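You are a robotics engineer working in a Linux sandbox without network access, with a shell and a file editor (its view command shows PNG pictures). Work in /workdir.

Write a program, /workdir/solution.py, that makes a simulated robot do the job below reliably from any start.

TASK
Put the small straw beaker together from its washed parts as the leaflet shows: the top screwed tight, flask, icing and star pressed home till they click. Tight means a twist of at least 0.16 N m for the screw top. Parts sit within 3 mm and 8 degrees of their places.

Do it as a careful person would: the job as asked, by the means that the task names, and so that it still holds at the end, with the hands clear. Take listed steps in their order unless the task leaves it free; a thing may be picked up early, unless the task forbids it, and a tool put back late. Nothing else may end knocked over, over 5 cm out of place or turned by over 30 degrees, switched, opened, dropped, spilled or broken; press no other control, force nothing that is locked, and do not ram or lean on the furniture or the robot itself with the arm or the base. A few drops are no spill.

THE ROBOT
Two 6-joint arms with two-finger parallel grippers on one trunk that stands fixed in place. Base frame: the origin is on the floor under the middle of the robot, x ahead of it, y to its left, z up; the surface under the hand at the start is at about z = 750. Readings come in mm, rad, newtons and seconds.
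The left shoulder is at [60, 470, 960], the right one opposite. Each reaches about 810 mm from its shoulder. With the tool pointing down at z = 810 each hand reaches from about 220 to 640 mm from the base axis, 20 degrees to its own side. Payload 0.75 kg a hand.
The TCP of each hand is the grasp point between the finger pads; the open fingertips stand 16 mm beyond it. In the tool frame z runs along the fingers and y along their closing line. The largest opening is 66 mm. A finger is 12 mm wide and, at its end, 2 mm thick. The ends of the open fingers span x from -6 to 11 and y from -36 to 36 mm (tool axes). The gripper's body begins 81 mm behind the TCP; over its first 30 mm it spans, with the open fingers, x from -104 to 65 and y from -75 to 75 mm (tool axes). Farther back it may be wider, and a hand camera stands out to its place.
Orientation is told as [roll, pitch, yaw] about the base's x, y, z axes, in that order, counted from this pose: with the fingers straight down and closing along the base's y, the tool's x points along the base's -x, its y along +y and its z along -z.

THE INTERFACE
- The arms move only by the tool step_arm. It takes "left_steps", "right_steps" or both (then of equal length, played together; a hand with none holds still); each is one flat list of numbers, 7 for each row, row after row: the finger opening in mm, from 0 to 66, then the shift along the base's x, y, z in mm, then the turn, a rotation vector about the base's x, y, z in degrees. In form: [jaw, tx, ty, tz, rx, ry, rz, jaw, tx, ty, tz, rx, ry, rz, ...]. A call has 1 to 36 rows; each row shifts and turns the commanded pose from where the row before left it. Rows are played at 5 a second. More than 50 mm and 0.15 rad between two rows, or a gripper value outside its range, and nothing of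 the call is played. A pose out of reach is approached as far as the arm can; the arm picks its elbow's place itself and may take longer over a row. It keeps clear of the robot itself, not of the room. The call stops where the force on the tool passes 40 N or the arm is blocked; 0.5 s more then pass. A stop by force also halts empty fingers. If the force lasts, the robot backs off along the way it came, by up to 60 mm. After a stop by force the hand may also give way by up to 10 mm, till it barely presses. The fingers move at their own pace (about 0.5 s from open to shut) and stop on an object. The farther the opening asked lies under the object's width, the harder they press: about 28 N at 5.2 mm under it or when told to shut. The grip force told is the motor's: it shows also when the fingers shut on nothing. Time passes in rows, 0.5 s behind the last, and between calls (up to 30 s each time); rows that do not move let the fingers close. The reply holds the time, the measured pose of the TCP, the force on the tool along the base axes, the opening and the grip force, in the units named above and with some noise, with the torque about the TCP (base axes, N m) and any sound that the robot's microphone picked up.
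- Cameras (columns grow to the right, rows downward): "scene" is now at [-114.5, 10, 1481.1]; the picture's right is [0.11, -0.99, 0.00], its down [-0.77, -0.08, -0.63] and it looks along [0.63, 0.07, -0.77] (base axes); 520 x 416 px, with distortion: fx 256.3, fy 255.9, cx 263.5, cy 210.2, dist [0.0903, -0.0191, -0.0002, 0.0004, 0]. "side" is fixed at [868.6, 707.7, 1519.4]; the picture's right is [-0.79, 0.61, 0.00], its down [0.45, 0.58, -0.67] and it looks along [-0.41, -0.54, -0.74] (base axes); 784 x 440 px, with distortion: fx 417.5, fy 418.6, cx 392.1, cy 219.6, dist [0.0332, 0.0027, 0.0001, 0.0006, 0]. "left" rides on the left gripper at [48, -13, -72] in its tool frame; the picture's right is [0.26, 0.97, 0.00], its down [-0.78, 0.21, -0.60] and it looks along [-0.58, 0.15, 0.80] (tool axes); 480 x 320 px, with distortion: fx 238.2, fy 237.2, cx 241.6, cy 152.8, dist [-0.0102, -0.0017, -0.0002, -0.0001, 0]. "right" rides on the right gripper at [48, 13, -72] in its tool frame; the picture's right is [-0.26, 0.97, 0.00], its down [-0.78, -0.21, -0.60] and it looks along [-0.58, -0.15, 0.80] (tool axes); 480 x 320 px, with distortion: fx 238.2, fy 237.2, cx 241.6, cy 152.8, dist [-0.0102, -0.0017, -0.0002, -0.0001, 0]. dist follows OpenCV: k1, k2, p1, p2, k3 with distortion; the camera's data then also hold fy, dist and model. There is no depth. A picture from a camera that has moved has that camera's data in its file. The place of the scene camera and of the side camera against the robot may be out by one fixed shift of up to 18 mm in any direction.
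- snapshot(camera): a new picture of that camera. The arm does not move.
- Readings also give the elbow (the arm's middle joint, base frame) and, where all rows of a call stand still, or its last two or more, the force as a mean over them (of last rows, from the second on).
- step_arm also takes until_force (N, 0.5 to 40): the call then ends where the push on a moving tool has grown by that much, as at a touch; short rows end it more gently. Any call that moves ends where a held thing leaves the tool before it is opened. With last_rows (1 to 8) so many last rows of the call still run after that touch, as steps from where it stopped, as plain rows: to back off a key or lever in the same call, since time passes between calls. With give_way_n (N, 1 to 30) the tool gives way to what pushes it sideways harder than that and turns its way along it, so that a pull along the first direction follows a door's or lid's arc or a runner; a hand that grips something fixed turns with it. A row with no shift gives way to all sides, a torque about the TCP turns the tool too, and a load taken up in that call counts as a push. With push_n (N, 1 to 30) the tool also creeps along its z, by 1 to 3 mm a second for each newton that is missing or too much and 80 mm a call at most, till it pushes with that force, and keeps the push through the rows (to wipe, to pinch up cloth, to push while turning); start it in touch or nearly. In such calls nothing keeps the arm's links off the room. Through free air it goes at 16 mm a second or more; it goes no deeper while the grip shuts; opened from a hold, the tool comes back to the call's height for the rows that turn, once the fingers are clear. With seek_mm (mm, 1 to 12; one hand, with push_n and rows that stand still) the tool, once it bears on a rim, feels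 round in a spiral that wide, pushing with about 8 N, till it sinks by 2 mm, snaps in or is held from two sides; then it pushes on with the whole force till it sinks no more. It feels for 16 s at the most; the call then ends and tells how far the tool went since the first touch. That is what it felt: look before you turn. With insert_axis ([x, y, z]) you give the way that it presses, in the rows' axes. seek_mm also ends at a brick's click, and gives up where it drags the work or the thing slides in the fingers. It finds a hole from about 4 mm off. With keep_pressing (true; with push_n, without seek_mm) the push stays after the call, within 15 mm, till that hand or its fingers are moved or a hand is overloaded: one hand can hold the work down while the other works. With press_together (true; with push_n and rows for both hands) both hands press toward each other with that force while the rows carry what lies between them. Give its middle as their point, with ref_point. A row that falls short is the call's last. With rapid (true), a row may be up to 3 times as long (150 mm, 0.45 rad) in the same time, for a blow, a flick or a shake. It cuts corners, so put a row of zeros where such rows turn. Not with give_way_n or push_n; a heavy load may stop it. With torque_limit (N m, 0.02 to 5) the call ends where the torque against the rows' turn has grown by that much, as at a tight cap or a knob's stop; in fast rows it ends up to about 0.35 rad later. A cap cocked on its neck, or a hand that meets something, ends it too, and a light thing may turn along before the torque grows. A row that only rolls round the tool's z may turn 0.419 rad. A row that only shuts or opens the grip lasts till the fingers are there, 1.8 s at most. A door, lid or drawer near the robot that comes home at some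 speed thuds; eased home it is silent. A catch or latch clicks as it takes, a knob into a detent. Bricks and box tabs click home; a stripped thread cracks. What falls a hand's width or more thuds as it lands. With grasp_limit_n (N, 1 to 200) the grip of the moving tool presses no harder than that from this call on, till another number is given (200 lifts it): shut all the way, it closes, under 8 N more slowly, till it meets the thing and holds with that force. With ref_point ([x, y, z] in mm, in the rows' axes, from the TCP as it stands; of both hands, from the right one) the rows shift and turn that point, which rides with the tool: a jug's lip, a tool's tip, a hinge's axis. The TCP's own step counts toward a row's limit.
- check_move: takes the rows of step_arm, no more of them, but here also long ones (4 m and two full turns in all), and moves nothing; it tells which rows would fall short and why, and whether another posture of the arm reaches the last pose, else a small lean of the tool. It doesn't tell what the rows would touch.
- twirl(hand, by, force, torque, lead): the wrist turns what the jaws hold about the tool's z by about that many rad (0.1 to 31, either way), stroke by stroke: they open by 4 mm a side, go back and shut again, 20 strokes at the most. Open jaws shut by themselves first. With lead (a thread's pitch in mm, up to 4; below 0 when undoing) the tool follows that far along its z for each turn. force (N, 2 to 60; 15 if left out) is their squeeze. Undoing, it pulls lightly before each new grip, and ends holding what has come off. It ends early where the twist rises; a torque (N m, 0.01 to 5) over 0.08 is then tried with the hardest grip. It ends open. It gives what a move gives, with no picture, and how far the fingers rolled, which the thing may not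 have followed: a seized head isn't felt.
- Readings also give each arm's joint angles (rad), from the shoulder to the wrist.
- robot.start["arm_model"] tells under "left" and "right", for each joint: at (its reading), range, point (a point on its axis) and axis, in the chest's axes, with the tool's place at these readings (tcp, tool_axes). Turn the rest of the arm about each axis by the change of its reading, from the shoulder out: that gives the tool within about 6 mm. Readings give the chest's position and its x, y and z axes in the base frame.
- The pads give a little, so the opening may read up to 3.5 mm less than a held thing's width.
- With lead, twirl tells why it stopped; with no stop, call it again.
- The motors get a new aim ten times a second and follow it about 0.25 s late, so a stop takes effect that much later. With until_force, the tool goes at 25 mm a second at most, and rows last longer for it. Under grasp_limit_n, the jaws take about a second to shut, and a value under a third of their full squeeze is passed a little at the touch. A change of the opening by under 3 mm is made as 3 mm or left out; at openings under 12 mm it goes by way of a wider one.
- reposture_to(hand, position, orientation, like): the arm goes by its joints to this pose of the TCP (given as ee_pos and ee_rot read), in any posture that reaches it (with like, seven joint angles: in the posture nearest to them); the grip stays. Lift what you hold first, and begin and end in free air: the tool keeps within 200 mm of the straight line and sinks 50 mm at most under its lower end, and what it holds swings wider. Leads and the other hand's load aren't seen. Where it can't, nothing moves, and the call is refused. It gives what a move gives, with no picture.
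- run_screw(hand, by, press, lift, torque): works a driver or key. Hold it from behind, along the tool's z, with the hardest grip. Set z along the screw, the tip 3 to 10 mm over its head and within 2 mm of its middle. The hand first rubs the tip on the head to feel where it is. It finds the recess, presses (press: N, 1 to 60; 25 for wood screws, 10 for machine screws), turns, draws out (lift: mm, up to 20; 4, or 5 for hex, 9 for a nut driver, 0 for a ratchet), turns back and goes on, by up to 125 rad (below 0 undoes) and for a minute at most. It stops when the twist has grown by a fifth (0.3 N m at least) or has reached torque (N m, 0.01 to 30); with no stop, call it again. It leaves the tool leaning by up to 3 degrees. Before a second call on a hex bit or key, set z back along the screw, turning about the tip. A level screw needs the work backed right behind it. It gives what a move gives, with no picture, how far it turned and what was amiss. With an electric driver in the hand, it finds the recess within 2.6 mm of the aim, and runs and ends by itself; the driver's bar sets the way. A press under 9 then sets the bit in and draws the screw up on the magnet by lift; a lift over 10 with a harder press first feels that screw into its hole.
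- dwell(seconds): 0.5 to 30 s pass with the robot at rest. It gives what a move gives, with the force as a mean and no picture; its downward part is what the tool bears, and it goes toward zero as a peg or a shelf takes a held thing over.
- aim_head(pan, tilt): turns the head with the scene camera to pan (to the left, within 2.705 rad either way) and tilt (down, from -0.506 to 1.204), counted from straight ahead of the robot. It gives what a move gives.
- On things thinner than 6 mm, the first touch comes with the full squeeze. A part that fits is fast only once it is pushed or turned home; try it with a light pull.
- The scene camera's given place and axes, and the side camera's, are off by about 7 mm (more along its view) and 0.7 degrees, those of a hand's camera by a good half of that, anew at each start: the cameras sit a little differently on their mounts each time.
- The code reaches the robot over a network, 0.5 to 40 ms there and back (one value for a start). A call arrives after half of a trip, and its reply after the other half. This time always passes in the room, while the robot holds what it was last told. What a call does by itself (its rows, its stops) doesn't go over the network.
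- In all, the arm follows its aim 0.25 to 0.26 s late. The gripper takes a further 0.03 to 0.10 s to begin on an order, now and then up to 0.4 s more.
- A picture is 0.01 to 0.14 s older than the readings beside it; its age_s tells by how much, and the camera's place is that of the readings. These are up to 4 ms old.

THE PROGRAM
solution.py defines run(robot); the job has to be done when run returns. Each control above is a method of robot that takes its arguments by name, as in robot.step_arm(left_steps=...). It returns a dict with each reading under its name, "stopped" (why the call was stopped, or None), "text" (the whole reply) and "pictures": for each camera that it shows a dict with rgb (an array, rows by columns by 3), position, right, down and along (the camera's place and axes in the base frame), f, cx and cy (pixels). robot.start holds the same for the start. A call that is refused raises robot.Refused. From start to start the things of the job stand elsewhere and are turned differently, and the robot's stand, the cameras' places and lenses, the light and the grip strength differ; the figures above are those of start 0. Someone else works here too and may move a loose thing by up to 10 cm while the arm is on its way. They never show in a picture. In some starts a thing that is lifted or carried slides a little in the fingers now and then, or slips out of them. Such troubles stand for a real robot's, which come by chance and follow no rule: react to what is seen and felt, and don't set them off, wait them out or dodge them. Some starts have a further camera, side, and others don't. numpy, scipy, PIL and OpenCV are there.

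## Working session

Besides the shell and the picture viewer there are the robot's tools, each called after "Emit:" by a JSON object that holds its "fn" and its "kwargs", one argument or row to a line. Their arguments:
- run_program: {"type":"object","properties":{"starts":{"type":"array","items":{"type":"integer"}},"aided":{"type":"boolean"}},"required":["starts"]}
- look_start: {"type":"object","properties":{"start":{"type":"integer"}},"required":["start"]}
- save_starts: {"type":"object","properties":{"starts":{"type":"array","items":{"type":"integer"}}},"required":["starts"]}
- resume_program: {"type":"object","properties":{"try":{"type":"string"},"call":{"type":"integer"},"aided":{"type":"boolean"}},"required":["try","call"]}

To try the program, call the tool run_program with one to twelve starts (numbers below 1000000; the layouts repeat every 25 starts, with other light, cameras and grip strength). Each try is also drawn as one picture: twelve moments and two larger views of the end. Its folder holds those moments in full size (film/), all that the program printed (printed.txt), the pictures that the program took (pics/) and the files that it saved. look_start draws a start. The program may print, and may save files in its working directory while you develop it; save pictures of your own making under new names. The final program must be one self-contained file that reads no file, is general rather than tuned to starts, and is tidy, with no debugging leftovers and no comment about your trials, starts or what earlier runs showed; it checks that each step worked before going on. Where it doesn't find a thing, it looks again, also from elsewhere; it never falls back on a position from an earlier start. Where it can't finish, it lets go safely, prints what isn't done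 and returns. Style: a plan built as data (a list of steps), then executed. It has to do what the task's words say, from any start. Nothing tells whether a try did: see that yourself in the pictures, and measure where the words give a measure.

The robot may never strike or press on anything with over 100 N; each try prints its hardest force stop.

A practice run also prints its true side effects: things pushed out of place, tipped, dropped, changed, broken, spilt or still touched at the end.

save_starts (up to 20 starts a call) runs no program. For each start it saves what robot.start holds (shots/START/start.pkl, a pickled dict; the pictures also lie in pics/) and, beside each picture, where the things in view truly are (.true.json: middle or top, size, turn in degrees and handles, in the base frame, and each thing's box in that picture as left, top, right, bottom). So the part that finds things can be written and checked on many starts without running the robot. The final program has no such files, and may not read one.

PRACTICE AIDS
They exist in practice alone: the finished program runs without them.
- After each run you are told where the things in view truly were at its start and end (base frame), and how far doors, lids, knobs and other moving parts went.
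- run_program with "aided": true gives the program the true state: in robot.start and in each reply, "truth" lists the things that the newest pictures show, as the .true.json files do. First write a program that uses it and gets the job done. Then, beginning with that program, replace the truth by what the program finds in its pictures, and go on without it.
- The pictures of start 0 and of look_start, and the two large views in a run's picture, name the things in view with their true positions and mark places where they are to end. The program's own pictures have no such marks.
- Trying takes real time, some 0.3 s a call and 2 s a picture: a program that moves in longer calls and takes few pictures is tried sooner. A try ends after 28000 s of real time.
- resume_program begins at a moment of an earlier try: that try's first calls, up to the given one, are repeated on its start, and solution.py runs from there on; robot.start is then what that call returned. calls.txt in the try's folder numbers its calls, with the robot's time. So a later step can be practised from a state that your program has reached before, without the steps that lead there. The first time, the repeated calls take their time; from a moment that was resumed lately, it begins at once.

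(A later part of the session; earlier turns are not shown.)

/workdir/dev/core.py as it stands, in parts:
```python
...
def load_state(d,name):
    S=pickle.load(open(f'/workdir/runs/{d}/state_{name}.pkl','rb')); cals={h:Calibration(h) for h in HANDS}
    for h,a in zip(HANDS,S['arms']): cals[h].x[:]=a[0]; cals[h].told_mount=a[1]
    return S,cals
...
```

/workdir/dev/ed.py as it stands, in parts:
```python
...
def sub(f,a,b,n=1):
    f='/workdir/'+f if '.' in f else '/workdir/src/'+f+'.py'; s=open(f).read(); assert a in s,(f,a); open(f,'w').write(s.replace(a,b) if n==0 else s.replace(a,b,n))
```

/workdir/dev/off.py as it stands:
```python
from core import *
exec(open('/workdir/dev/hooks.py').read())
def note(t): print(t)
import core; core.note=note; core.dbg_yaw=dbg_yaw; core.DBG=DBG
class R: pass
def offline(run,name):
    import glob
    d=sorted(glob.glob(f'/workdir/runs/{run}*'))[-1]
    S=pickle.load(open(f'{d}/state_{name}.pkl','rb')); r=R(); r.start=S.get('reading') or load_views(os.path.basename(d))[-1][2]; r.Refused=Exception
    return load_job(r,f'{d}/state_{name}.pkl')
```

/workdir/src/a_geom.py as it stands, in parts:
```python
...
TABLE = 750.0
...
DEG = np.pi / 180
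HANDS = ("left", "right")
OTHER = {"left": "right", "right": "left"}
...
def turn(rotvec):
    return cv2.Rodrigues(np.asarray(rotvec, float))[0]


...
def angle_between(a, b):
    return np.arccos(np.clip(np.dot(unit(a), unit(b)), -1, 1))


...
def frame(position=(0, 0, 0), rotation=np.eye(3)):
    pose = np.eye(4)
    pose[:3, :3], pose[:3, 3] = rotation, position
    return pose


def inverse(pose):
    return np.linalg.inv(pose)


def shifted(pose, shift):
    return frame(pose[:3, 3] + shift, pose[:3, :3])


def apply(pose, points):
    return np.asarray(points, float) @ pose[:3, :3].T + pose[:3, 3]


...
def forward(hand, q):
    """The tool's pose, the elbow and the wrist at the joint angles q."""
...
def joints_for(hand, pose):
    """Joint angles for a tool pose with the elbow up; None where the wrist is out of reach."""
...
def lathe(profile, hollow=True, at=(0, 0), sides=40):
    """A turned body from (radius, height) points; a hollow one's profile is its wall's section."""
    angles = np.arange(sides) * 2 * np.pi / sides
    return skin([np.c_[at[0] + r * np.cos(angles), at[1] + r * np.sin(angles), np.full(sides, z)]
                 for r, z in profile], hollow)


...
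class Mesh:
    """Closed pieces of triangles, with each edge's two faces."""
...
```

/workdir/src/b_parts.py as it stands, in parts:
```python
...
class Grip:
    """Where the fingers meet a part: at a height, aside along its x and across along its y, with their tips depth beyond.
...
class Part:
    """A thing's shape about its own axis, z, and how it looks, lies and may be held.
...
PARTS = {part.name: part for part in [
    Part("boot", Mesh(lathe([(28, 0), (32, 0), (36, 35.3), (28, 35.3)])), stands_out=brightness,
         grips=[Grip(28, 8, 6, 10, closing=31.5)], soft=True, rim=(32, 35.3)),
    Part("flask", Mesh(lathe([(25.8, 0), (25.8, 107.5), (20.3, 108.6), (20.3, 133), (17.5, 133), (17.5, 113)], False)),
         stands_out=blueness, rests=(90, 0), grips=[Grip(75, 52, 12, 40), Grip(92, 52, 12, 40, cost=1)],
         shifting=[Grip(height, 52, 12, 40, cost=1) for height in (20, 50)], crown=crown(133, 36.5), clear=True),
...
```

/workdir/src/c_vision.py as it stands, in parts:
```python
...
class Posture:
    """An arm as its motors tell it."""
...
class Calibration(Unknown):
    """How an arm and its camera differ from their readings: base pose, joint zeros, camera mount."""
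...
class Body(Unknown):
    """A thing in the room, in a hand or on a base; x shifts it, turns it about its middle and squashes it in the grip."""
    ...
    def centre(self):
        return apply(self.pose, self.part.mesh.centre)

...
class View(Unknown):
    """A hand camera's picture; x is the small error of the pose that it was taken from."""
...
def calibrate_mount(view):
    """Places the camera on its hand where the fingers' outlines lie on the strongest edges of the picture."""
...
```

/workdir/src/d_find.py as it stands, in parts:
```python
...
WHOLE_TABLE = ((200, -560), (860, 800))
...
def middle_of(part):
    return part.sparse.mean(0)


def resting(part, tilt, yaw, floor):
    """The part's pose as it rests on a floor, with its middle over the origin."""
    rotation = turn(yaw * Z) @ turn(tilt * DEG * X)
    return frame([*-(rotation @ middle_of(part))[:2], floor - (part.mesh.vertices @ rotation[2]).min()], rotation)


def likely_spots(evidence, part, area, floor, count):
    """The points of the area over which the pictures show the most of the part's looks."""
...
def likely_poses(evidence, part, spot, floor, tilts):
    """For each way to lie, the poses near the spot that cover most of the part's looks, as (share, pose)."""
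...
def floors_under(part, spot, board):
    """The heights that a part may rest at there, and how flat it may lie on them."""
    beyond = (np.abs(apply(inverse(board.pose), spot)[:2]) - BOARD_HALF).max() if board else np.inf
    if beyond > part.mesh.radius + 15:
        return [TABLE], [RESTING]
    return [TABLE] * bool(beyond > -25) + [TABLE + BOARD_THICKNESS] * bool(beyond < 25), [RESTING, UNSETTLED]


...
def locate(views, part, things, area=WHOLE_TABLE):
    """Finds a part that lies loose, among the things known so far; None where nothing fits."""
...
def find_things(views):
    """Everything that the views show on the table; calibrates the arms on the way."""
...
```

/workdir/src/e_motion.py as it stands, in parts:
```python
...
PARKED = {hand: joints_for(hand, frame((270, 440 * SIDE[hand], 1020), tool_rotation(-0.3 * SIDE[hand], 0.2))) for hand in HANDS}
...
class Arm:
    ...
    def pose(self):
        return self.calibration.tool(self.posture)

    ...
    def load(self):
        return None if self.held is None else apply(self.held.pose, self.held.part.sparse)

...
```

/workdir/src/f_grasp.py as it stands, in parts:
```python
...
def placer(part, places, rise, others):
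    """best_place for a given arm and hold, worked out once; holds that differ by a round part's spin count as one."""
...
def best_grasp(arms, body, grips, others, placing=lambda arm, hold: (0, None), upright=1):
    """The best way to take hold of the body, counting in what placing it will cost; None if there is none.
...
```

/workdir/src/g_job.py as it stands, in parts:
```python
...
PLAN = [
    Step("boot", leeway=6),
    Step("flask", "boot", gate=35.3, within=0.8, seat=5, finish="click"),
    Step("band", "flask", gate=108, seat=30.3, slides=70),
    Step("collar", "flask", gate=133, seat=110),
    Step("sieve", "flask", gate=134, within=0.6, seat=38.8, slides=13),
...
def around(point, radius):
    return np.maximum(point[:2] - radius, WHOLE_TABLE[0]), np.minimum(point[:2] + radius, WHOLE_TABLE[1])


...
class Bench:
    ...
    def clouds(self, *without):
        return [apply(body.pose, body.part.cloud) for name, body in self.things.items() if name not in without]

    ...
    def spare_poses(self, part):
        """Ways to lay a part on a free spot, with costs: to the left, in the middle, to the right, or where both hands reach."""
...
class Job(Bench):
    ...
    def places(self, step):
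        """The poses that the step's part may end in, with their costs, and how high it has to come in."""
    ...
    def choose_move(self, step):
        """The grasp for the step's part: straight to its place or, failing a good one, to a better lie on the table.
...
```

```bash
cd /workdir; for f in $(grep -l "pick seal" runs/07*/notes.txt runs/06[5-9]*/notes.txt | tail -5); do echo "#### $f"; awk '/pick seal/{p=1} /pinched/{print; exit} p' $f | cut -c1-150 | tail -n +2 | grep -v '>>' | head -60; done | head -170; grep -H -A14 "pick seal" runs/0[0-3]*/notes.txt | grep -E " shut |sq 0\.[1-9]" | cut -c1-170 | head -20
```

```text
#### runs/072_start475/notes.txt
456   m051 0.89 seal at [523.7 -25.2 772.8] tilt 0.4 d [-0.7  0.2  0.6] [ 0.4 -0.9 -1.2] sq 0.00 true-est [-0.7 -4.8 -1.2] tilt 0
456    glide ahead 57.8 off [17.  18.4  0. ] twist 0.0 push 0.0
457    glide ahead 55.2 off [7.2 6.6 0. ] twist 0.8 push -0.4
458    glide ahead 35.6 off [2.9 0.6 0. ] twist 0.0 push 0.4
458    glide ahead 19.0 off [ 0.2 -1.9  0. ] twist 0.0 push -0.3
459    glide ahead 4.9 off [ 0.7 -1.1  0. ] twist 0.0 push 1.1
460    glide ahead 2.4 off [ 0.5 -0.1  0. ] twist 0.0 push 1.4
461    glide ahead -2.2 off [1.  1.1 0. ] twist 0.0 push 0.2
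462    glide ahead -2.8 off [-0.2  2.3  0. ] twist 0.0 push 1.5
462    glide ahead -2.8 off [-1.3  2.1  0. ] twist 0.8 push 1.1
463    glide ahead -2.7 off [ 0.4 -0.4  0. ] twist 0.0 push -0.2
463    glide ahead 6.3 off [ 0.4 -0.4  0. ] twist 0.0 push -0.2
464    glide ahead 2.6 off [ 0.9 -1.7  0. ] twist 0.0 push 0.5
465    glide ahead 1.0 off [ 1.2 -0.7  0. ] twist 0.0 push 0.6
465    glide ahead 0.2 off [-0.2 -0.6  0. ] twist 0.0 push 0.8
465    glide ahead 6.6 off [-0.1 -0.6 -0.2] twist 0.0 push -2.8
466    glide ahead 5.3 off [0.2 0.9 1.9] twist 0.0 push 4.2
467    glide ahead 4.8 off [0.5 2.3 2.7] twist 0.0 push 3.9
467    glide ahead 1.3 off [0.5 2.4 1.8] twist 0.0 push 4.3
468    glide ahead -1.2 off [0.1 0.6 0. ] twist 0.0 push -1.9
470    glide ahead 11.0 off [0. 0. 0.] twist 0.0 push -0.5
470    glide ahead 9.0 off [0.2 0.1 0. ] twist 0.0 push 1.1
471    glide ahead 5.3 off [1.3 0.3 0. ] twist 0.0 push 1.8
472    glide ahead 2.7 off [ 1.4 -0.   0. ] twist 0.0 push 2.0
473    glide ahead -1.7 off [-0.3 -1.7  0. ] twist 0.0 push 0.2
473    glide ahead 9.1 off [-11.7  -0.1   0. ] twist 0.0 push -0.2
474    glide ahead 10.8 off [-5.2 -0.3  0. ] twist 0.0 push -0.9
474    glide ahead 9.9 off [-1.7  0.1  0. ] twist 0.0 push -0.9
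475    glide ahead 8.1 off [-2.1 -0.8  0. ] twist 0.0 push 1.6
476    glide ahead 5.9 off [-1.8 -0.5  0. ] twist 0.0 push 2.0
477    glide ahead 2.2 off [-0.8  0.2  0. ] twist 0.0 push 0.7
478    glide ahead 1.6 off [-0.1  0.1  0. ] twist 0.0 push 1.3
478    glide ahead -0.6 off [0.4 0.4 0. ] twist 0.0 push 0.6
478   m052 0.94 seal at [522.  -24.9 773.1] tilt 0.7 d [-1.7  0.3  0.3] [ 0.3  0.  -0.6] sq -0.00 true-est [-0.  -4.  -1.5] tilt 0
478    glide ahead 1.6 off [-1.9  0.8  0. ] twist 0.0 push 0.6
479    glide ahead 0.1 off [0.  0.1 0. ] twist 0.0 push -1.1
479    glide ahead 4.6 off [0.  0.1 0. ] twist 0.0 push -1.1
480    glide ahead 4.3 off [ 0.3 -1.1  0. ] twist 0.0 push 0.8
480    glide ahead 2.0 off [ 0.8 -0.2  0. ] twist 0.0 push 0.1
481    glide ahead 1.3 off [ 0.7 -0.3  0. ] twist 0.0 push 1.3
482    glide ahead 1.6 off [ 0.3 -1.1  0. ] twist 0.0 push 1.3
483    glide ahead 1.3 off [ 0.3 -1.6  0. ] twist 0.0 push 2.3
483    glide ahead 1.2 off [ 0.5 -1.5  0. ] twist 0.0 push -0.5
484    glide ahead 0.5 off [ 1.2 -1.   0. ] twist 0.0 push 0.8
485    glide ahead 0.7 off [ 1.2 -1.   0. ] twist 0.0 push -0.2
486    glide ahead 0.7 off [ 1.2 -0.9  0. ] twist 0.0 push 0.7
486    glide ahead 1.0 off [ 0.8 -0.9  0. ] twist 0.8 push 1.0
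487    glide ahead 0.8 off [ 0.8 -0.7  0. ] twist 0.0 push 3.3
488    glide ahead 1.1 off [ 0.6 -0.9  0. ] twist 0.0 push 2.9
488    glide ahead 1.2 off [ 0.4 -1.2  0. ] twist 0.0 push 3.0
489    glide ahead 1.2 off [ 0.4 -1.3  0. ] twist 0.0 push 2.9
490    glide ahead 1.0 off [ 0.  -2.5  0. ] twist 0.8 push 3.2
491    met at 0.6 push 4.1 free -0.1
491    slide ahead -0.5 out 0.3 side -1.5 push 0.9 pull 2.3
492    sink ahead -0.6 out -0.0 side -2.0 push 1.3 pull 0.5
492  pinch attempt -0.6 out -0.0 w 8.2
493  pinched 1.7 at (np.float64(-0.5140596349967836), array([-1.91868206, -0.83316509,  0.        ]))
#### runs/072_start477/notes.txt
635   m068 0.93 seal at [472.1  20.5 772.9] tilt 0.9 d [ 0.9 -0.2  0.6] [ 0.8 -1.4  1.3] sq 0.00 true-est [-8.   0.5 -1.3] tilt 0
635    glide ahead 53.0 off [26.4 18.6  0. ] twist 1.8 push 0.5
636    glide ahead 52.9 off [7.4 4.6 0. ] twist 1.4 push 1.1
637    glide ahead 33.4 off [2.5 0.3 0. ] twist 0.0 push 1.0
638    glide ahead 13.2 off [1.6 0.4 0. ] twist 0.0 push 0.9
638    glide ahead 3.7 off [1.  1.5 0. ] twist 0.7 push 0.9
639    glide ahead 1.3 off [-0.9  0.8  0. ] twist 0.0 push 2.5
640    glide ahead 1.7 off [-2.4 -0.3  0. ] twist 0.0 push 1.3
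641    glide ahead 1.7 off [-2.8 -0.6  0. ] twist 0.0 push 0.2
641    glide ahead -1.2 off [-2.4  0.3  0. ] twist 0.0 push 1.4
642    glide ahead -1.9 off [-0.7 -0.8  0. ] twist 0.0 push -1.1
642    glide ahead 7.1 off [-0.7 -0.8  0. ] twist 0.0 push -1.1
643    glide ahead 4.7 off [ 0.3 -1.6  0. ] twist 0.0 push 1.6
644    glide ahead 2.3 off [ 0.5 -0.9  0. ] twist 0.0 push 0.4
644    glide ahead -0.9 off [1.5 0.7 0. ] twist 0.0 push 0.5
645    glide ahead 0.8 off [0.5 0.5 0. ] twist 0.0 push -0.2
646    glide ahead -0.4 off [-0.6 -0.4  0. ] twist 0.0 push 0.9
646    glide ahead 7.1 off [-0.1 -0.5  0.4] twist 0.0 push -3.2
647    glide ahead 6.7 off [0.1 0.5 1. ] twist 0.0 push 3.7
647    glide ahead 5.4 off [0.2 1.3 0.9] twist 0.0 push 4.5
648    glide ahead 4.7 off [0.3 2.7 2.7] twist 0.0 push 5.6
649    glide ahead 4.3 off [0.5 3.9 2.2] twist 0.0 push 6.4
650    glide ahead 4.1 off [0.6 5.2 1.9] twist 0.9 push 5.0
650    glide ahead 0.7 off [0.6 4.6 0.9] twist 0.8 push 3.7
651    glide ahead -1.8 off [ 0.1  0.6 -1.9] twist 0.0 push -0.7
652    glide ahead -1.6 off [-0.1 -1.1 -0.9] twist 0.0 push -2.1
653    glide ahead 11.0 off [0. 0. 0.] twist 0.0 push 0.1
654    glide ahead 10.6 off [5.1 0.  0. ] twist 1.1 push 2.3
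655    glide ahead 3.5 off [ 7.  -2.5  0. ] twist 1.2 push 2.1
656    glide ahead 1.7 off [ 3.2 -2.7  0. ] twist 0.7 push -0.4
656    glide ahead 3.2 off [ 2.4 -0.9  0. ] twist 0.0 push 1.1
657    glide ahead 0.5 off [-0.1 -0.1  0. ] twist 0.0 push 0.2
657    glide ahead 4.3 off [-11.6   0.2   0. ] twist 0.0 push -0.2
658    glide ahead 3.2 off [-4.8  0.7  0. ] twist 0.0 push -1.0
658    glide ahead 3.7 off [-2.3  1.   0. ] twist 0.0 push -1.2
659    glide ahead 4.0 off [-1.   0.1  0. ] twist 0.0 push -1.1
660    glide ahead 4.2 off [-0.7 -0.3  0. ] twist 0.0 push 0.2
661    glide ahead 3.6 off [-1.  -0.8  0. ] twist 0.8 push 1.0
662    glide ahead 3.6 off [-1.  -1.1  0. ] twist 0.8 push 1.9
662    glide ahead 1.8 off [-1.1 -0.8  0. ] twist 0.9 push 1.2
663    glide ahead 1.0 off [ 0.1 -0.3  0. ] twist 0.0 push 2.3
664    glide ahead 0.2 off [ 0.8 -0.7  0. ] twist 0.0 push 1.4
664   m069 0.73 seal at [469.1  20.  773. ] tilt 3.6 d [-3.  -0.7  0.1] [ 2.6 -1.2  1.5] sq -0.00 true-est [-8.1  0.2 -0.4] tilt 8
664    glide ahead 2.6 off [-3.3 -1.2  0. ] twist 0.0 push 1.4
664    glide ahead -1.5 off [-2.  -0.1  0. ] twist 0.0 push -1.0
665    glide ahead -1.8 off [-1.2 -0.   0. ] twist 0.0 push -1.8
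666    glide ahead -1.5 off [ 1.4 -0.6  0. ] twist 0.0 push -0.5
667    glide ahead -1.8 off [ 2.4 -0.3  0. ] twist 0.0 push 0.0
668    glide ahead -1.1 off [1.  0.2 0. ] twist 0.0 push 0.4
668    glide ahead 0.9 off [-1.3  0.   0. ] twist 0.0 push 0.7
669    glide ahead 2.5 off [-2.2 -0.3  0. ] twist 0.7 push -0.3
670    glide ahead -0.5 off [-0.9  1.4  0. ] twist 0.0 push -1.6
671    glide ahead 0.0 off [0.1 0.5 0. ] twist 0.0 push -0.4
671    glide ahead 4.5 off [0.1 0.5 0. ] twist 0.0 push -0.4
671    glide ahead 4.8 off [-0.1  0.1  0. ] twist 0.0 push 0.2
672    glide ahead 5.3 off [-1.  -1.4  0. ] twist 0.0 push 0.5
673    glide ahead 5.7 off [-1.3 -2.2  0. ] twist 1.0 push 1.2
674    glide ahead 2.3 off [ 1.1 -0.7  0. ] twist 0.0 push 1.9
674    glide ahead 2.6 off [ 0.7 -2.   0. ] twist 0.0 push 1.4
675    glide ahead 2.6 off [ 0.5 -2.1  0. ] twist 0.0 push 2.2
#### runs/072_start479/notes.txt
556   m066 0.96 seal at [398.2 -51.  773.1] tilt 0.4 d [-1.2 -0.1  0.8] [-0.3 -0.  -0.9] sq 0.00 true-est [-6.2 -0.  -1.5] tilt 0
556    glide ahead 53.6 off [20.4 20.2  0. ] twist 0.0 push 0.7
557    glide ahead 53.7 off [6.6 5.9 0. ] twist 0.0 push 0.2
558    glide ahead 34.0 off [1.8 1.2 0. ] twist 0.0 push 1.0
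559    glide ahead 15.5 off [0.1 0.3 0. ] twist 0.0 push 1.2
560    glide ahead 4.3 off [0.3 0.4 0. ] twist 0.0 push 1.0
561    glide ahead 1.2 off [ 0.9 -0.4  0. ] twist 0.0 push 0.9
562    glide ahead 0.7 off [ 0.8 -0.6  0. ] twist 0.0 push 1.3
562    glide ahead 9.7 off [ 0.8 -0.6  0. ] twist 0.0 push 1.3
562    glide ahead 4.9 off [ 0.5 -0.5  0. ] twist 0.0 push 0.6
563    glide ahead 1.4 off [-0.8  0.5  0. ] twist 0.0 push 0.8
564    glide ahead 0.5 off [-1.5  0.3  0. ] twist 0.0 push 1.1
564    glide ahead -0.8 off [0.8 1.  0. ] twist 0.0 push -1.4
564    glide ahead 6.0 off [0.2 1.1 0.8] twist 0.0 push 1.5
565    glide ahead 3.7 off [0.2 1.1 1.7] twist 0.0 push 2.1
566    glide ahead 3.2 off [0.2 1.1 1.7] twist 0.0 push 1.7
567    glide ahead 1.9 off [0.2 1.1 1.6] twist 0.0 push 2.6
568    glide ahead 1.0 off [ 0.1  0.7 -0.7] twist 0.0 push 2.7
568    glide ahead 1.2 off [-0.  -0.3 -1. ] twist 0.7 push 2.0
569    glide ahead 1.1 off [-0.   0.  -0.8] twist 0.0 push 2.5
570    glide ahead 0.8 off [ 0.   0.3 -0.9] twist 0.8 push 2.4
570    glide ahead 0.8 off [0.2 1.2 0.3] twist 0.8 push 3.6
571    glide ahead 0.8 off [0.2 1.  0.1] twist 0.8 push 2.9
572    glide ahead 0.6 off [0.2 1.3 0.1] twist 1.1 push 3.8
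573    glide ahead 11.0 off [0. 0. 0.] twist 0.0 push 2.0
574    glide ahead 4.1 off [ 1.2 -1.5  0. ] twist 0.0 push 0.9
575    glide ahead 3.5 off [ 3.8 -0.5  0. ] twist 0.9 push 2.0
576    glide ahead 1.6 off [ 1.2 -0.5  0. ] twist 0.0 push 1.9
576    glide ahead 0.3 off [-0.2  0.1  0. ] twist 0.0 push 1.0
576    glide ahead 3.3 off [-9.1  1.2  0. ] twist 0.8 push -1.0
578    glide ahead 3.6 off [-3.1  0.9  0. ] twist 0.0 push -1.2
578    glide ahead 3.1 off [-1.7  0.8  0. ] twist 0.0 push -1.5
579    glide ahead 2.9 off [ 0.3 -0.4  0. ] twist 0.0 push 1.3
580    glide ahead 2.4 off [ 0.3 -0.1  0. ] twist 0.0 push 0.9
580    glide ahead 2.4 off [ 0.4 -0.4  0. ] twist 0.0 push 1.0
581    glide ahead 0.8 off [0.8 0.1 0. ] twist 0.0 push 1.5
582    glide ahead -0.2 off [ 1. -1.  0.] twist 0.0 push 1.7
583    glide ahead -0.2 off [-0.9 -0.4  0. ] twist 0.0 push 0.9
583   m067 0.95 seal at [395.7 -50.7 773.9] tilt 0.6 d [-2.5  0.2  0.8] [ 0.2 -0.3  1.4] sq -0.00 true-est [-6.7 -0.3 -2.3] tilt 0
583    glide ahead 1.5 off [-4.9  0.1  0. ] twist 0.0 push 0.9
584    glide ahead -0.3 off [-1.8  2.4  0. ] twist 0.0 push -1.5
584    glide ahead 0.3 off [0.5 0.8 0. ] twist 0.0 push -0.2
585    glide ahead 0.9 off [-0.6 -0.1  0. ] twist 0.0 push -0.1
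586    glide ahead 0.9 off [-1.1 -0.2  0. ] twist 0.0 push 1.0
586    glide ahead 1.1 off [-1.3 -0.5  0. ] twist 0.0 push 1.9
587    glide ahead 0.6 off [-1.2 -0.5  0. ] twist 0.0 push 0.9
588    glide ahead -0.2 off [-0.1 -1.   0. ] twist 0.0 push -0.8
589    glide ahead -0.3 off [ 0.4 -1.4  0. ] twist 0.0 push -0.4
590    glide ahead -0.3 off [-0.6 -0.1  0. ] twist 0.0 push -0.6
590    glide ahead 4.2 off [-0.6 -0.1  0. ] twist 0.0 push -0.6
```

```bash
cd /workdir; for f in runs/0[0-5]*/notes.txt; do if grep -q "pick seal" $f; then echo "## $f $(grep -h -A1 'Part("seal"' $(dirname $f)/solution.py | tail -1 | cut -c1-150)"; fi; done | awk '{k=$0; sub(/^## [^ ]* /,"",k); if (k!=p) print; p=k}'; grep -H "pick seal" runs/0[3-7]*/notes.txt | awk -F: '{print $1}' | uniq -c | awk '$1>1'
```

```text
## runs/017_start0/notes.txt          grips=[Grip(2.4, 41, 2, 20, jaw=39)], soft=True),
## runs/019_start0/notes.txt          grips=[Grip(2.4, 41, 2, 10)], soft=True),
## runs/022_start0/notes.txt          grips=[Grip(2.4, 41, 4, 6)], soft=True),
## runs/025_start0/notes.txt          grips=[Grip(8.2, 3.5, 0, 200, closing=20, leans=(30,), corner=4.1)]),
## runs/043_start148/notes.txt          grips=[Grip(2.4, 41, 2, 10, jaw=36), Grip(2.4, 41, 0.8, 10, jaw=36, cost=1)], soft=True),
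## runs/044_start148/notes.txt          grips=[Grip(2.4, 41, 3, 1), Grip(2.4, 41, 1.2, 1, cost=1)], soft=True),
## runs/045_start148/notes.txt          grips=[Grip(8.2, 3.5, 0, 200, spins, closing=19.3, leans=(30,), corner=4.1, cost=cost)
      2 runs/040_start102/notes.txt
      4 runs/040_start105/notes.txt
      6 runs/042_start106/notes.txt
      3 runs/042_start107/notes.txt
      2 runs/046_start206/notes.txt
      2 runs/047_start212/notes.txt
      2 runs/047_start213/notes.txt
      7 runs/047_start214/notes.txt
      3 runs/047_start217/notes.txt
      7 runs/050_start214/notes.txt
      2 runs/051_start214/notes.txt
      7 runs/052_start214/notes.txt
```

```bash
cd /workdir; grep -H -E "m[0-9]+ [0-9.]+ seal at \[[ 0-9.-]* 7[56][0-9]\.[0-9]?\]" runs/*/notes.txt | cut -c1-200 | awk -F: '{if ($1!=p) print; p=$1}' | head -20; cat dev/core.py | head -60; cat dev/ed.py dev/k.sh
```

```text
runs/040_start105/notes.txt:955   m107 0.93 seal at [503.5   3.8 769.9] tilt 33.3 d [ 0.6 -1.5  1.5] [-0.6 -0.4 -4.2] sq 0.00 true-est [-5.7  3.2 -0.9] tilt 33
runs/042_start106/notes.txt:1098   m178 0.95 seal at [419.7  70.  750.4] tilt 0.2 d [-0.8  0.6 -0.4] [-0.1  0.1 -1.8] sq -0.00 true-est [-9.7 -4.  -0.8] tilt 0
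runs/042_start107/notes.txt:604   m072 0.91 seal at [480.4  -5.7 769.9] tilt 43.0 d [-1.   2.1  0.5] [ 0.8 -0.  -0.4] sq 0.00 true-est [-1.6 -1.9  1.3] tilt 43
import os,glob
os.environ.setdefault('OMP_NUM_THREADS','1'); os.environ.setdefault('OPENBLAS_NUM_THREADS','1')
for _f in sorted(glob.glob('/workdir/src/*.py')): exec(compile(open(_f).read(),_f,'exec'))
import pickle
np.set_printoptions(precision=2,suppress=True,linewidth=170)
def posture_of(o,h): return Posture(frame(o[h+'_ee_pos'],Rotation.from_euler('xyz',o[h+'_ee_rot']).as_matrix()@TOOL_DOWN),np.delete(o[h+'_joint angles'],2),o[h+'_width'])
def views_of(L,cals,first=None):
    V=[];prev=first
    for tag,o in L:
        if 'left_ee_pos' in o: prev=o
        for h,P in o['pictures'].items():
            if h in HANDS:
                v=View(h,P,{k:posture_of(prev,k) for k in HANDS},cals); v.tag=tag; v.raw=P['rgb']; v.truth=o.get('truth'); V.append(v)
    for h in HANDS:
        G=[inverse(v.postures[h].pose)@v.told for v in V if v.hand==h]
        if G: cals[h].told_mount=frame(np.mean(G,0)[:3,3],Rotation.from_matrix(np.mean(G,0)[:3,:3]).as_matrix())
    return V
def draw(view,matches,s=3,crop=None,gamma=.75):
    im=cv2.resize((255*np.clip(view.rgb/255,0,1)**gamma).astype(np.uint8)[:,:,::-1],None,fx=s,fy=s,interpolation=cv2.INTER_CUBIC)
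    for m in matches:
        if m.view is not view or not len(m.points): continue
        px=view.project(apply(view.sees(m.body),m.points)); r=m.misses()
        for p,f,w,e,o in zip(px,m.found,m.weights,r,m.outer):
            c=((0,255,0) if o else (255,255,0)) if abs(e)<1 and w>.15 else (0,0,255)
            cv2.circle(im,tuple(((p+.5)*s*8-4).astype(int)),8,c,-1,cv2.LINE_AA,3)
    if crop is not None:
        x,y,w,h=crop; x=int(np.clip(x-w/2,0,view.width-w)); y=int(np.clip(y-h/2,0,view.height-h)); im=im[y*s:(y+h)*s,x*s:(x+w)*s]
    return im
def load_views(d):
    L=[]
    with open(f'/workdir/runs/{d}/views.pkl','rb') as f:
        while True:
            try: L.append(pickle.load(f))
            except EOFError: return L
def load_state(d,name):
    S=pickle.load(open(f'/workdir/runs/{d}/state_{name}.pkl','rb')); cals={h:Calibration(h) for h in HANDS}
    for h,a in zip(HANDS,S['arms']): cals[h].x[:]=a[0]; cals[h].told_mount=a[1]
    return S,cals
def view_of(rec,cals):
    h,P,o,t=rec; P=dict(P); P['rgb']=cv2.imdecode(P['rgb'],1); v=View(h,P,{k:posture_of(o,k) for k in HANDS},cals); v.truth=t; v.reading=o; return v
def load_all(p):
    L=[]
    with open(p,'rb') as f:
        while True:
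            try: L.append(pickle.load(f))
            except EOFError: return L
import os
def sub(f,a,b,n=1):
    f='/workdir/'+f if '.' in f else '/workdir/src/'+f+'.py'; s=open(f).read(); assert a in s,(f,a); open(f,'w').write(s.replace(a,b) if n==0 else s.replace(a,b,n))
#!/bin/bash
# usage: k.sh run-pattern [from] [to]   key lines
d=$(ls -d /workdir/runs/${1:-0}* | tail -1); echo $d; grep -E "^[0-9]+ (pick|SETBACK|misfit|screw|square|twirled|== [a-z]+ |Trace| [a-z]+ attempt| shut| pinched|  >> (heard|stopped))" $d/notes.txt | awk -v t=${2:-0} -v u=${3:-99999} '$1>=t && $1<=u' | sed 's/np.float64//g; s/array//g; s/  */ /g; s/ direct True//; s/ tool z.*//; s/ force [0-9.]* at.*//; s/ at ((.*//; s/ w [0-9.]* ((.*//; s/stopped in row.*hand): //; s/; the commanded.*//; s/ cpu [0-9]*//' | sed -E 's/([0-9]\.[0-9][0-9])[0-9]+/\1/g; s/^[0-9]+ (shut|pinched|misfit|>>|[a-z]+ attempt|twirled|square)/\1/' | cut -c1-110 | awk '{ if ($2=="==" || $2=="SETBACK") printf "\n%s", $0; else printf " | %s", $0 } END {print ""}'
```

```bash
cd /workdir; for r in 019_start0 022_start0 043_start148 044_start148; do echo "### $r"; awk '/pick seal/{p=1} /== top/{exit} p' runs/$r/notes.txt | grep -v -E "glide|parts " | cut -c1-190 | head -24; done; echo; echo "### 042_106"; awk '$1>=1098' runs/042_start106/notes.txt | grep -v -E "glide|parts " | cut -c1-170 | head -24
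```

```text
### 019_start0
380 pick seal right cost 2.1 open 65 tool z [ 0.42  0.28 -0.87] q [ 47.  52.  66. -15.  33.  23.]
391   m017 0.93 seal at [522.4 -28.6 772.1] tilt 0.4 d [ 0.3 -0.   0.3] [ 0.2 -0.3 -0.2] sq 0.00 true-est [ 0.6 -1.4 -0.5] tilt 0
403  shut 40.0 force 8.0 at (np.float64(-1.2288282804804496), array([ 0.13439657, -0.1697381 ,  0.00649186]))
406   >> stopped in row 1 (right hand): the held thing left the tool; the commanded pose is now the measured one
406 Traceback (most recent call last):
  File "solution.py", line 1457, in run
    save_state(job,step.part); job.carry_out(step)
                               ~~~~~~~~~~~~~^^^^^^
  File "solution.py", line 1290, in carry_out
    arm = self.pick(step.part, *self.places(step)).arm
          ~~~~~~~~~^^^^^^^^^^^^^^^^^^^^^^^^^^^^^^^
  File "solution.py", line 1216, in pick
    ~~~~~~~~~^^^^^^^^^^^^^^^^^^^^^^^^^^^^^^^^^^^^^^^^^^^^^^^^^^^^^^^^^^^^^^^^^^^^^^
    self.nudge(point, 0.7 * aside + step * way, 0.5 * twist)
    ~~~~~~~~~~^^^^^^^^^^^^^^^^^^^^^^^^^^^^^^^^^^^^^^^^^^^^^^
  File "solution.py", line 832, in nudge
    self.follow([self.aim + change + play], pace=20)
    ~~~~~~~~~~~^^^^^^^^^^^^^^^^^^^^^^^^^^^^^^^^^^^^^
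  File "solution.py", line 816, in follow
    raise Setback(f"the {self.hand} arm was stopped: {reply['stopped']}")
<run_path>.Setback: the right arm was stopped: stopped in row 1 (right hand): the held thing left the tool; the commanded pose is now the measured one

### 022_start0
0 pick seal right cost 2.1 open 65 tool z [ 0.42  0.28 -0.87] q [ 47.  52.  66. -15.  33.  23.]
389   m001 0.93 seal at [522.4 -28.9 772.1] tilt 0.5 d [ 0.3 -0.3  0.3] [ 0.4 -0.2 -1.4] sq -0.00 true-est [ 0.6 -1.1 -0.5] tilt 0
405  shut 40.1 force 3.7 at (np.float64(0.4000419018099211), array([0.11348814, 1.21064184, 0.28285659]))
406    ease (np.float64(0.41324629654877754), array([ 1.57653378, -0.00319291,  0.        ])) w 40.3
407    ease (np.float64(-0.39285342506559573), array([ 1.07145593, -0.40485065,  0.        ])) w 40.1
408    ease (np.float64(-3.035640406400489), array([ 0.13495974, -1.12765981,  0.        ])) w 38.3
409    ease (np.float64(-3.278238595829862), array([ 0.42271996, -1.16159798,  0.        ])) w 39.4
410    ease (np.float64(-3.07821430443812), array([ 0.70044059, -0.81995161,  0.        ])) w 40.0
411    ease (np.float64(-2.8943641377099993), array([ 0.42749781, -0.13139692,  0.        ])) w 40.0
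412    ease (np.float64(-3.176635888028727), array([0.00424612, 0.10520233, 0.        ])) w 40.0
413    ease (np.float64(-7.356490771029939), array([-1.28721515, -0.13726598,  0.        ])) w 39.2
414    ease (np.float64(-7.123289848548893), array([-1.20911747,  0.76491628,  0.        ])) w 39.8
414    ease (np.float64(-6.931099032341422), array([-0.13085035,  0.98384677,  0.        ])) w 39.8
415    ease (np.float64(-8.20137876529941), array([-0.35180935,  1.4374265 ,  0.        ])) w 38.2
416    ease (np.float64(-9.014896258034923), array([-0.57025038,  0.92121206,  0.        ])) w 37.4
417   >> stopped in row 1 (right hand): the held thing left the tool; the commanded pose is now the measured one
417    ease (np.float64(-12.29669880231586), array([-0.53379963, -0.0405565 ,  0.        ])) w 30.4
418    ease (np.float64(-11.794565456521013), array([0.15045253, 0.34712418, 0.        ])) w 22.3
419 Traceback (most recent call last):
  File "solution.py", line 1498, in run
    save_state(job,step.part); job.carry_out(step)
                               ~~~~~~~~~~~~~^^^^^^
  File "solution.py", line 1329, in carry_out
    arm = self.pick(step.part, *self.places(step)).arm
### 043_start148
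0 pick seal right cost 1.4 direct True lean 20 open 65 tool z [ 0.27  0.19 -0.95] q [45. 51. 65. -6. 46. 18.]
428   m001 0.92 seal at [499.9 -53.5 773. ] tilt 0.9 d [0.3 0.3 0.6] [ 0.6 -0.5  0.2] sq 0.00 true-est [ 0.   1.5 -1.4] tilt 0
442  shut 40.0 force 9.0 at (np.float64(0.17102147374245863), array([-1.73533972, -0.87258937, -0.43317493]))
442   truth sieve [305.0, -10.0, 845.0] 0° [794.0, 896.0]
444   >> stopped in row 1 (right hand): the held thing left the tool; the commanded pose is now the measured one
444 slip the right arm was stopped: stopped in row 1 (right hand): the held thing left the tool; the commanded pose is now the measured one w 35.3
451 lifted w 34.9 F 0.0
451   m003 0.04 seal at [504.4 -52.5 822.1] tilt 36.1 d [-1.1 -0.5 -0.7] [0.  0.4 0.2] sq -0.03 true-est [ -4.2  -2.7 -49. ] tilt 11
451 Traceback (most recent call last):
  File "solution.py", line 2247, in run
    note(f"lifted w {arm.posture.width} F {job.rig.reading[arm.hand+'_gripper_force']}"); job.look_in_hand(arm)
                                                                                          ~~~~~~~~~~~~~~~~^^^^^
  File "solution.py", line 1664, in look_in_hand
    raise Slip(f"the {held.part.name} is not in the fingers", arm)
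<run_path>.Slip: the seal is not in the fingers

### 044_start148
0 pick seal right cost 1.4 direct True lean 20 open 65 tool z [ 0.27  0.19 -0.95] q [45. 51. 65. -6. 46. 18.]
428   m001 0.93 seal at [499.9 -53.7 773. ] tilt 0.9 d [0.3 0.1 0.5] [ 0.7 -0.6  0. ] sq -0.00 true-est [ 0.1  1.7 -1.4] tilt 0
439  shut 40.0 force 4.0 at (np.float64(-4.4537110787311464e-05), array([-1.87202453, -0.91270993, -0.46787924]))
439   truth sieve [305.0, -10.0, 845.0] 0° [794.0, 896.0]
442   >> stopped in row 1 (right hand): the held thing left the tool; the commanded pose is now the measured one
442 slip the right arm was stopped: stopped in row 1 (right hand): the held thing left the tool; the commanded pose is now the measured one w 31.7
448 lifted w 0.0 F 8.8
448   m003 0.10 seal at [498.3 -56.2 809. ] tilt 23.8 d [ 0.1 -0.2 -0.3] [-0.8 -0.8  0.9] sq -0.01 true-est [  1.8   3.8 -37.2] tilt 0
448 Traceback (most recent call last):
  File "solution.py", line 2247, in run
    note(f"lifted w {arm.posture.width} F {job.rig.reading[arm.hand+'_gripper_force']}"); job.look_in_hand(arm)
                                                                                          ~~~~~~~~~~~~~~~~^^^^^
  File "solution.py", line 1664, in look_in_hand
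    raise Slip(f"the {held.part.name} is not in the fingers", arm)
<run_path>.Slip: the seal is not in the fingers


### 042_106
1098   m178 0.95 seal at [419.7  70.  750.4] tilt 0.2 d [-0.8  0.6 -0.4] [-0.1  0.1 -1.8] sq -0.00 true-est [-9.7 -4.  -0.8] tilt 0
1110    pinch ahead -0.9 off [-0.2 -1.1  0. ] force [ 0.  -0.6  0.7] width 5.3
1110    pinch ahead -1.1 off [ 0.3 -1.5  0. ] force [ 1.9 -0.8 -0.3] width 5.3
1111    pinch ahead -0.8 off [-0.3 -0.7  0. ] force [ 2.8 -2.3 -0.8] width 5.3
1112    pinch ahead -1.1 off [ 0.7 -0.8  0. ] force [ 1.2 -1.6 -2.3] width 5.3
1113    pinch ahead -1.0 off [ 0.8 -0.8  0. ] force [ 1.7 -0.9 -1.9] width 5.3
1113    pinch ahead -0.8 off [ 1.  -0.9  0. ] force [ 2.9 -1.2 -1.3] width 5.3
1116  pinched 1.9 at (np.float64(-3.9919005781473516), array([ 0.93933643, -0.69949058,  0.        ]))
1120   m179 0.96 seal at [418.9  71.9 792.4] tilt 0.8 d [ 0.  0. -0.] [-0.1  0.  -0.2] sq -0.00 true-est [-8.9 -2.9 -0.8] tilt 1
1136   m182 0.90 seal at [298.4  -5.9 906.4] tilt 1.4 d [ 0.4 -0.   0.2] [-1.1 -0.1  0.6] sq -0.00 true-est [-8.3 -2.1  0.2] tilt 1
1136   m182 0.88 boot at [301.2  -4.9 750.3] tilt 0.4 d [0.3 1.  0.3] [ 0.  -0.4 -0. ] sq 0.00 true-est [-10.1  -3.1  -0.9] tilt 0
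1136   m182 0.72 sieve at [300.5  -4.9 793.7] tilt 0.4 d [-0.5 -0.1 -0.3] [ 0.1 -0.  -0.5] sq 0.00 true-est [-9.1 -2.   0.8] tilt 0
1136 OFFSET seal 1.7
1149  seal attempt 0: -0.5 of 1.4 left; [ 0.3 -0.   0. ]
1157   m184 0.93 seal at [299.2  -3.6 892.7] tilt 5.9 d [ 0.2 -0.5 -0.3] [-5.5 -0.9 -0.2] sq 0.00 true-est [-8.1 -1.7  0.9] tilt 6
1157   m184 0.79 boot at [301.   -5.3 750. ] tilt 0.4 d [-0.3 -0.5 -0. ] [-0.1 -0.4 -0. ] sq 0.00 true-est [-9.9 -2.7 -0.6] tilt 0
1157   m184 0.25 sieve at [300.5  -5.2 793.7] tilt 0.4 d [-0.2  0.2 -0.1] [-0.  -0.   0.2] sq 0.00 true-est [-9.2 -1.9  0.8] tilt 0
1157 misfit seal [1.4 1.6 5.7 0. ] support 0.93
1168   m186 0.67 seal at [300.1  -5.8 892.4] tilt 4.7 d [-0.1  1.7  1.7] [-4.6 -0.3  0.6] sq -0.00 true-est [-9.1  0.6  1.2] tilt 6
1168   m186 0.93 boot at [302.   -7.3 749.6] tilt 0.6 d [ 0.6 -2.5 -0.4] [-0.1 -0.6  0. ] sq -0.00 true-est [-10.8  -0.7  -0.2] tilt 0
1168   m186 0.44 sieve at [301.4  -7.2 793.2] tilt 0.6 d [-0.2  0.1 -0.2] [-0.  -0.   0.2] sq -0.00 true-est [-9.9  0.1  1.3] tilt 0
1168   m186 0.78 seal at [300.   -5.8 892.7] tilt 5.7 d [-0.2  1.7 -5.9] [-5.5 -0.9  1.8] sq -0.00 true-est [-9.   0.6  0.9] tilt 6
1168   m186 0.93 boot at [302.1  -7.3 749.6] tilt 0.6 d [ 0.7 -2.5 -0.4] [-0.1 -0.6  0. ] sq -0.00 true-est [-10.9  -0.7  -0.2] tilt 0
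1168   m186 0.55 sieve at [301.4  -7.2 793.2] tilt 0.6 d [-0.2  0.1 -0.2] [ 0.  -0.   0.1] sq 0.00 true-est [-9.9  0.2  1.3] tilt 0
```

```bash
cd /workdir/dev; cat > e1.py <<'E'
from ed import sub
# boot
sub('b_parts','''def collar_mesh():''','''def boot_mesh():
    """A cup whose bottom shows only from below."""
    vertices, faces = lathe([(28, 0)], False)
    upward = np.linalg.det(vertices[faces] + Z)[:, None] > 0
    return Mesh(lathe([(28, 0), (32, 0), (36, 35.3), (28, 35.3)]), (vertices, np.where(upward, faces[:, ::-1], faces)))


def collar_mesh():''')
sub('b_parts','''    Part("boot", Mesh(lathe([(28, 0), (32, 0), (36, 35.3), (28, 35.3)])), stands_out=brightness,
         grips=[Grip(28, 8, 6, 10, closing=31.5)], soft=True, rim=(32, 35.3)),
''','''    Part("boot", boot_mesh(), stands_out=brightness, rests=(0, 83.5, 180), perches=(45,), soft=True, rim=(32, 35.3),
         grips=[Grip(28, 8, 6, 10, closing=31.5)],
         shifting=[Grip(6, 59, 3, 12, [spin], *turn(spin * DEG * Z)[:2, 0] * side * 18)
                   for spin in range(0, 360, 15) for side in (-1, 1)]),
''')
sub('d_find','''def likely_spots(evidence, part, area, floor, count):
    """The points of the area over which the pictures show the most of the part's looks."""
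    height = apply(resting(part, part.rests[0], 0, floor), [0, 0, part.rim[1]] if part.rim else middle_of(part))[2]
''','''def likely_spots(evidence, part, tilt, area, floor, count):
    """The points of the area over which the pictures show the most of the part's looks."""
    by_rim = part.rim and tilt == 0
    height = apply(resting(part, tilt, 0, floor), [0, 0, part.rim[1]] if by_rim else middle_of(part))[2]
''')
sub('d_find','''    if part.rim:
        off''','''    if by_rim:
        off''')
sub('d_find','''steps = [0] if part.rim else''','''steps = [0] if part.rim and not any(tilts) else''')
sub('d_find','''    for spot in likely_spots(evidence, part, area, TABLE, 5):
        floors, spreads = floors_under(part, spot, things.get("board"))
        guesses = sorted((guess for floor in floors for guess in likely_poses(evidence, part, spot, floor, part.rests)),
''','''    ways = (part.rests[:1], part.rests[1:]) if part.rim else (part.rests,)
    for tilts, spot in ((tilts, spot) for tilts in ways for spot in likely_spots(evidence, part, tilts[-1 * bool(part.rim)], area, TABLE, 5)):
        floors, spreads = floors_under(part, spot, things.get("board"))
        guesses = sorted((guess for floor in floors for guess in likely_poses(evidence, part, spot, floor, tilts)),
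''')
sub('d_find','tilts[-1 * bool(part.rim)]','tilts[0]')
sub('b_parts','rests=(0, 83.5, 180)','rests=(0, 180, 83.5)')
sub('d_find','likely_spots(evidence, part, WHOLE_TABLE, floor, 2)','likely_spots(evidence, part, 0, WHOLE_TABLE, floor, 2)')
E
cp -r ../src bak/src_074b; python e1.py; cat t18.py | head -30; cat ../runs/074_start523/pics/067_left.json; ls ../runs/074_start523/pics | head
```

```text
from off import *
import time
job=offline('072_start478','end')
job.things['collar']=Body(PARTS['collar'],job.last_seen['collar'])
t=time.time(); m=job.choose_move(PLAN[3]); print(m.cost,m.part.name,m.arm.hand,m.hold.lean,round(angle_between(m.place[:3,2],Z)/DEG),time.time()-t)
{"position": [209.2, 186.8, 1097.0], "right": [-0.161, 0.9869, -0.0039], "down": [0.765, 0.1273, 0.6313], "along": [0.6236, 0.0986, -0.7755], "f": 238.2, "cx": 241.6, "cy": 152.8, "fy": 237.2, "dist": [-0.0102, -0.0017, -0.0002, -0.0001, 0], "model": "radial", "age_s": 0.042}000_left.json
000_left.png
000_right.json
000_right.png
000_scene.json
000_scene.png
000_side.json
000_side.png
005_left.json
005_left.png
```

```bash
cd /workdir/dev; cat > fin.py <<'E'
from off import *
import json
from PIL import Image
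def final_views(run,names,cals=None,width=66):
    if cals is None:
        S,c0=load_state('072_start475','boot'); cals={h:Calibration(h) for h in HANDS}
        for h in HANDS: cals[h].told_mount=c0[h].told_mount
        for h in HANDS: calibrate_mount(final_views(run,['000_'+h],cals)[0][0])
    V=[]
    for n in names:
        h=n.split('_')[1]; P=json.load(open(f'/workdir/runs/{run}/pics/{n}.json')); P['rgb']=np.array(Image.open(f'/workdir/runs/{run}/pics/{n}.png').convert('RGB'))
        told=frame(P['position'],Rotation.from_matrix(np.column_stack([P['right'],P['down'],P['along']])).as_matrix()); tool=told@inverse(cals[h].told_mount)
        po={h:Posture(tool,joints_for(h,tool),width),OTHER[h]:Posture(forward(OTHER[h],PARKED[OTHER[h]])[0],PARKED[OTHER[h]],66)}
        V.append(View(h,P,po,cals))
    return V,cals
def names_of(run): return sorted([os.path.basename(f)[:-4] for f in glob.glob(f'/workdir/runs/{run}/pics/*.png') if f[-8:-4] in('left','ight')],key=lambda n:int(n.split('_')[0]))
E
cat > t19.py <<'E'
from fin import *
run='074_start523'; N=names_of(run)
V,cals=final_views(run,N[2:14]); t=time.time()
things=find_things(V); print({n:b.centre.round() for n,b in things.items()},time.time()-t)
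things.pop('boot')
for sel,area in ((['059_left','062_left'],around(np.array([400,200.]),190)),(N[20:32],WHOLE_TABLE),(['067_left'],around(np.array([400,200.]),130))):
    W,_=final_views(run,sel,cals); t=time.time()
    b=locate(W,PARTS['boot'],things,area); print(sel[:2],b and (b.centre.round(),b.pose[:3,2].round(2)),time.time()-t)
pickle.dump(({n:x.pose for n,x in things.items()},b.pose,{h:(c.x,c.told_mount) for h,c in cals.items()}),open('/tmp/523.pkl','wb'))
E
python t19.py 2>&1 | grep -v -E "guess (band|top|icing|sieve|collar|star|flask)|landmark"
```

```text
    board [ 528.21 -152.77  791.11] 0.76
    leaflet [760.65 212.39 884.8 ] 0.87
    guess boot share 0.33 support 0.71 at [371. 222. 767.] axis [-0. -0.  1.]
{'board': array([ 529., -152.,  790.]), 'leaflet': array([761., 212., 885.]), 'seal': array([500., -53., 775.]), 'loop': array([ 488., -147.,  774.]), 'straw': array([ 561., -253.,  828.]), 'band': array([399., 386., 766.]), 'top': array([541., 180., 769.]), 'icing': array([336., 502., 759.]), 'sieve': array([541., 456., 800.]), 'collar': array([522.,  55., 783.]), 'star': array([ 673., -138.,  757.]), 'flask': array([573., 340., 776.]), 'boot': array([371., 221., 767.])} 29.01788353919983
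    guess boot share 0.20 support 0.19 at [424. 231. 768.] axis [-0.  0.  1.]
    guess boot share 0.12 support 0.36 at [593. 131. 768.] axis [-0. -0.  1.]
    guess boot share 0.22 support 0.29 at [259. 322. 768.] axis [-0. -0.  1.]
    guess boot share 0.84 support 0.40 at [404. 266. 784.] axis [0.61 0.79 0.11]
    guess boot share 0.75 support 0.75 at [417. 273. 767.] axis [ 0.  0. -1.]
    guess boot share 0.67 support 0.33 at [410. 271. 784.] axis [-0.76 -0.64  0.11]
['059_left', '062_left'] (array([417., 273., 767.]), array([ 0.,  0., -1.])) 0.666083812713623
    guess boot share 0.64 support 0.40 at [411. 272. 767.] axis [0. 0. 1.]
    guess boot share 0.46 support 0.27 at [212. 207. 768.] axis [-0.  0.  1.]
    guess boot share 0.40 support 0.29 at [199. 146. 768.] axis [ 0. -0.  1.]
    guess boot share 0.35 support 0.29 at [848. 124. 768.] axis [0. 0. 1.]
    guess boot share 0.69 support 0.28 at [872. -13. 768.] axis [0. 0. 1.]
    guess boot share 0.77 support 0.28 at [410. 280. 784.] axis [-0.27  0.96  0.11]
    guess boot share 0.75 support 0.37 at [408. 275. 784.] axis [ 0.14 -0.98  0.11]
    guess boot share 0.71 support 0.79 at [415. 272. 767.] axis [-0.  0. -1.]
['069_left', '071_left'] (array([415., 272., 767.]), array([-0.,  0., -1.])) 2.115151882171631
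    guess boot share 0.60 support 0.35 at [410. 271. 768.] axis [-0.  0.  1.]
    guess boot share 0.17 support 0.18 at [295. 279. 768.] axis [-0. -0.  1.]
    guess boot share 0.17 support 0.27 at [295. 313. 768.] axis [ 0. -0.  1.]
    guess boot share 0.78 support 0.29 at [404. 269. 784.] axis [0.35 0.93 0.11]
    guess boot share 0.75 support 0.70 at [415. 272. 768.] axis [ 0.  0. -1.]
    guess boot share 0.72 support 0.35 at [405. 269. 784.] axis [-0.14 -0.98  0.11]
['067_left'] (array([415., 272., 768.]), array([ 0.,  0., -1.])) 0.34719419479370117
```

```bash
cd /workdir/dev; cat > t20.py <<'E'
from fin import *
T,B,C=pickle.load(open('/tmp/523.pkl','rb'))
job=offline('072_start475','boot'); job.things={n:Body(PARTS[n],P) for n,P in T.items()}
part=PARTS['boot']; rnd=np.random.default_rng(1)
def show(P):
    job.things['boot']=Body(part,P); t=time.time()
    try: m=job.choose_move(PLAN[0])
    except Setback as e: print('  ',e,time.time()-t); return
    tool=P@inverse(m.hold.pose); end=m.place@inverse(m.hold.pose)
    print('  ',m.part.name,round(m.cost,1),m.arm.hand,'w',m.hold.grip.width,'open',m.opening,'lean',m.hold.lean,'tool tilt',round(angle_between(tool[:3,2],-Z)/DEG),round(angle_between(end[:3,2],-Z)/DEG),'to',m.place[:3,3].round(),round(angle_between(m.place[:3,2],Z)/DEG),'direct',not m.stopovers,round(time.time()-t,1))
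    return m
print('real'); show(B)
for tilt in (180,83.5):
  for xy in ((415,272),(330,100),(380,-60),(300,300),(650,250)):
    print(tilt,xy); show(shifted(resting(part,tilt,rnd.uniform(0,6.3),TABLE),[*xy,0]))
E
python t20.py
```

```text
Still running in the background as job /tmp/bash_jobs.1000/2aeeba9784a4 (pid 21454).
```

```bash
cd /workdir/dev; kill -- -$(cat /tmp/bash_jobs.1000/2aeeba9784a4/pid); cat /tmp/bash_jobs.1000/2aeeba9784a4/stdout; sed -i 's/^for tilt in (180,83.5):/for tilt in ():/' t20.py; timeout 200 python -u -m cProfile -s cumtime t20.py | head -40
```

```text
real
```

```bash
cd /workdir/dev; cat > t21.py <<'E'
from fin import *
T,B,C=pickle.load(open('/tmp/523.pkl','rb'))
job=offline('072_start475','boot'); job.things={n:Body(PARTS[n],P) for n,P in T.items()}
part=PARTS['boot']; job.things['boot']=body=Body(part,B); others=job.clouds('boot')
t=time.time(); places,rise=job.places(PLAN[0]); print(len(places),time.time()-t)
t=time.time(); print(best_grasp(job.arms,body,part.grips,others,placer(part,places,rise,others)),time.time()-t)
placing=placer(part,places,rise,others)
sp=job.spare_poses(part); print(len(sp))
for c,p in sp[:48:4]:
    t=time.time(); m=best_grasp(job.arms,Body(part,p),part.grips,others,placing); print(round(angle_between(p[:3,2],Z)/DEG),m and round(m.cost,1),round(time.time()-t,1))
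E
timeout 120 python -u t21.py
```

```text
54 0.04674363136291504
None 2.1460134983062744
192
0 1.0 2.5
0 1.0 2.5
0 1.0 2.5
180 None 2.4
180 None 2.4
180 None 2.4
84 4.9 0.5
84 None 0.9
84 None 0.9
45 1.2 0.4
45 1.4 0.4
45 1.6 0.8
```

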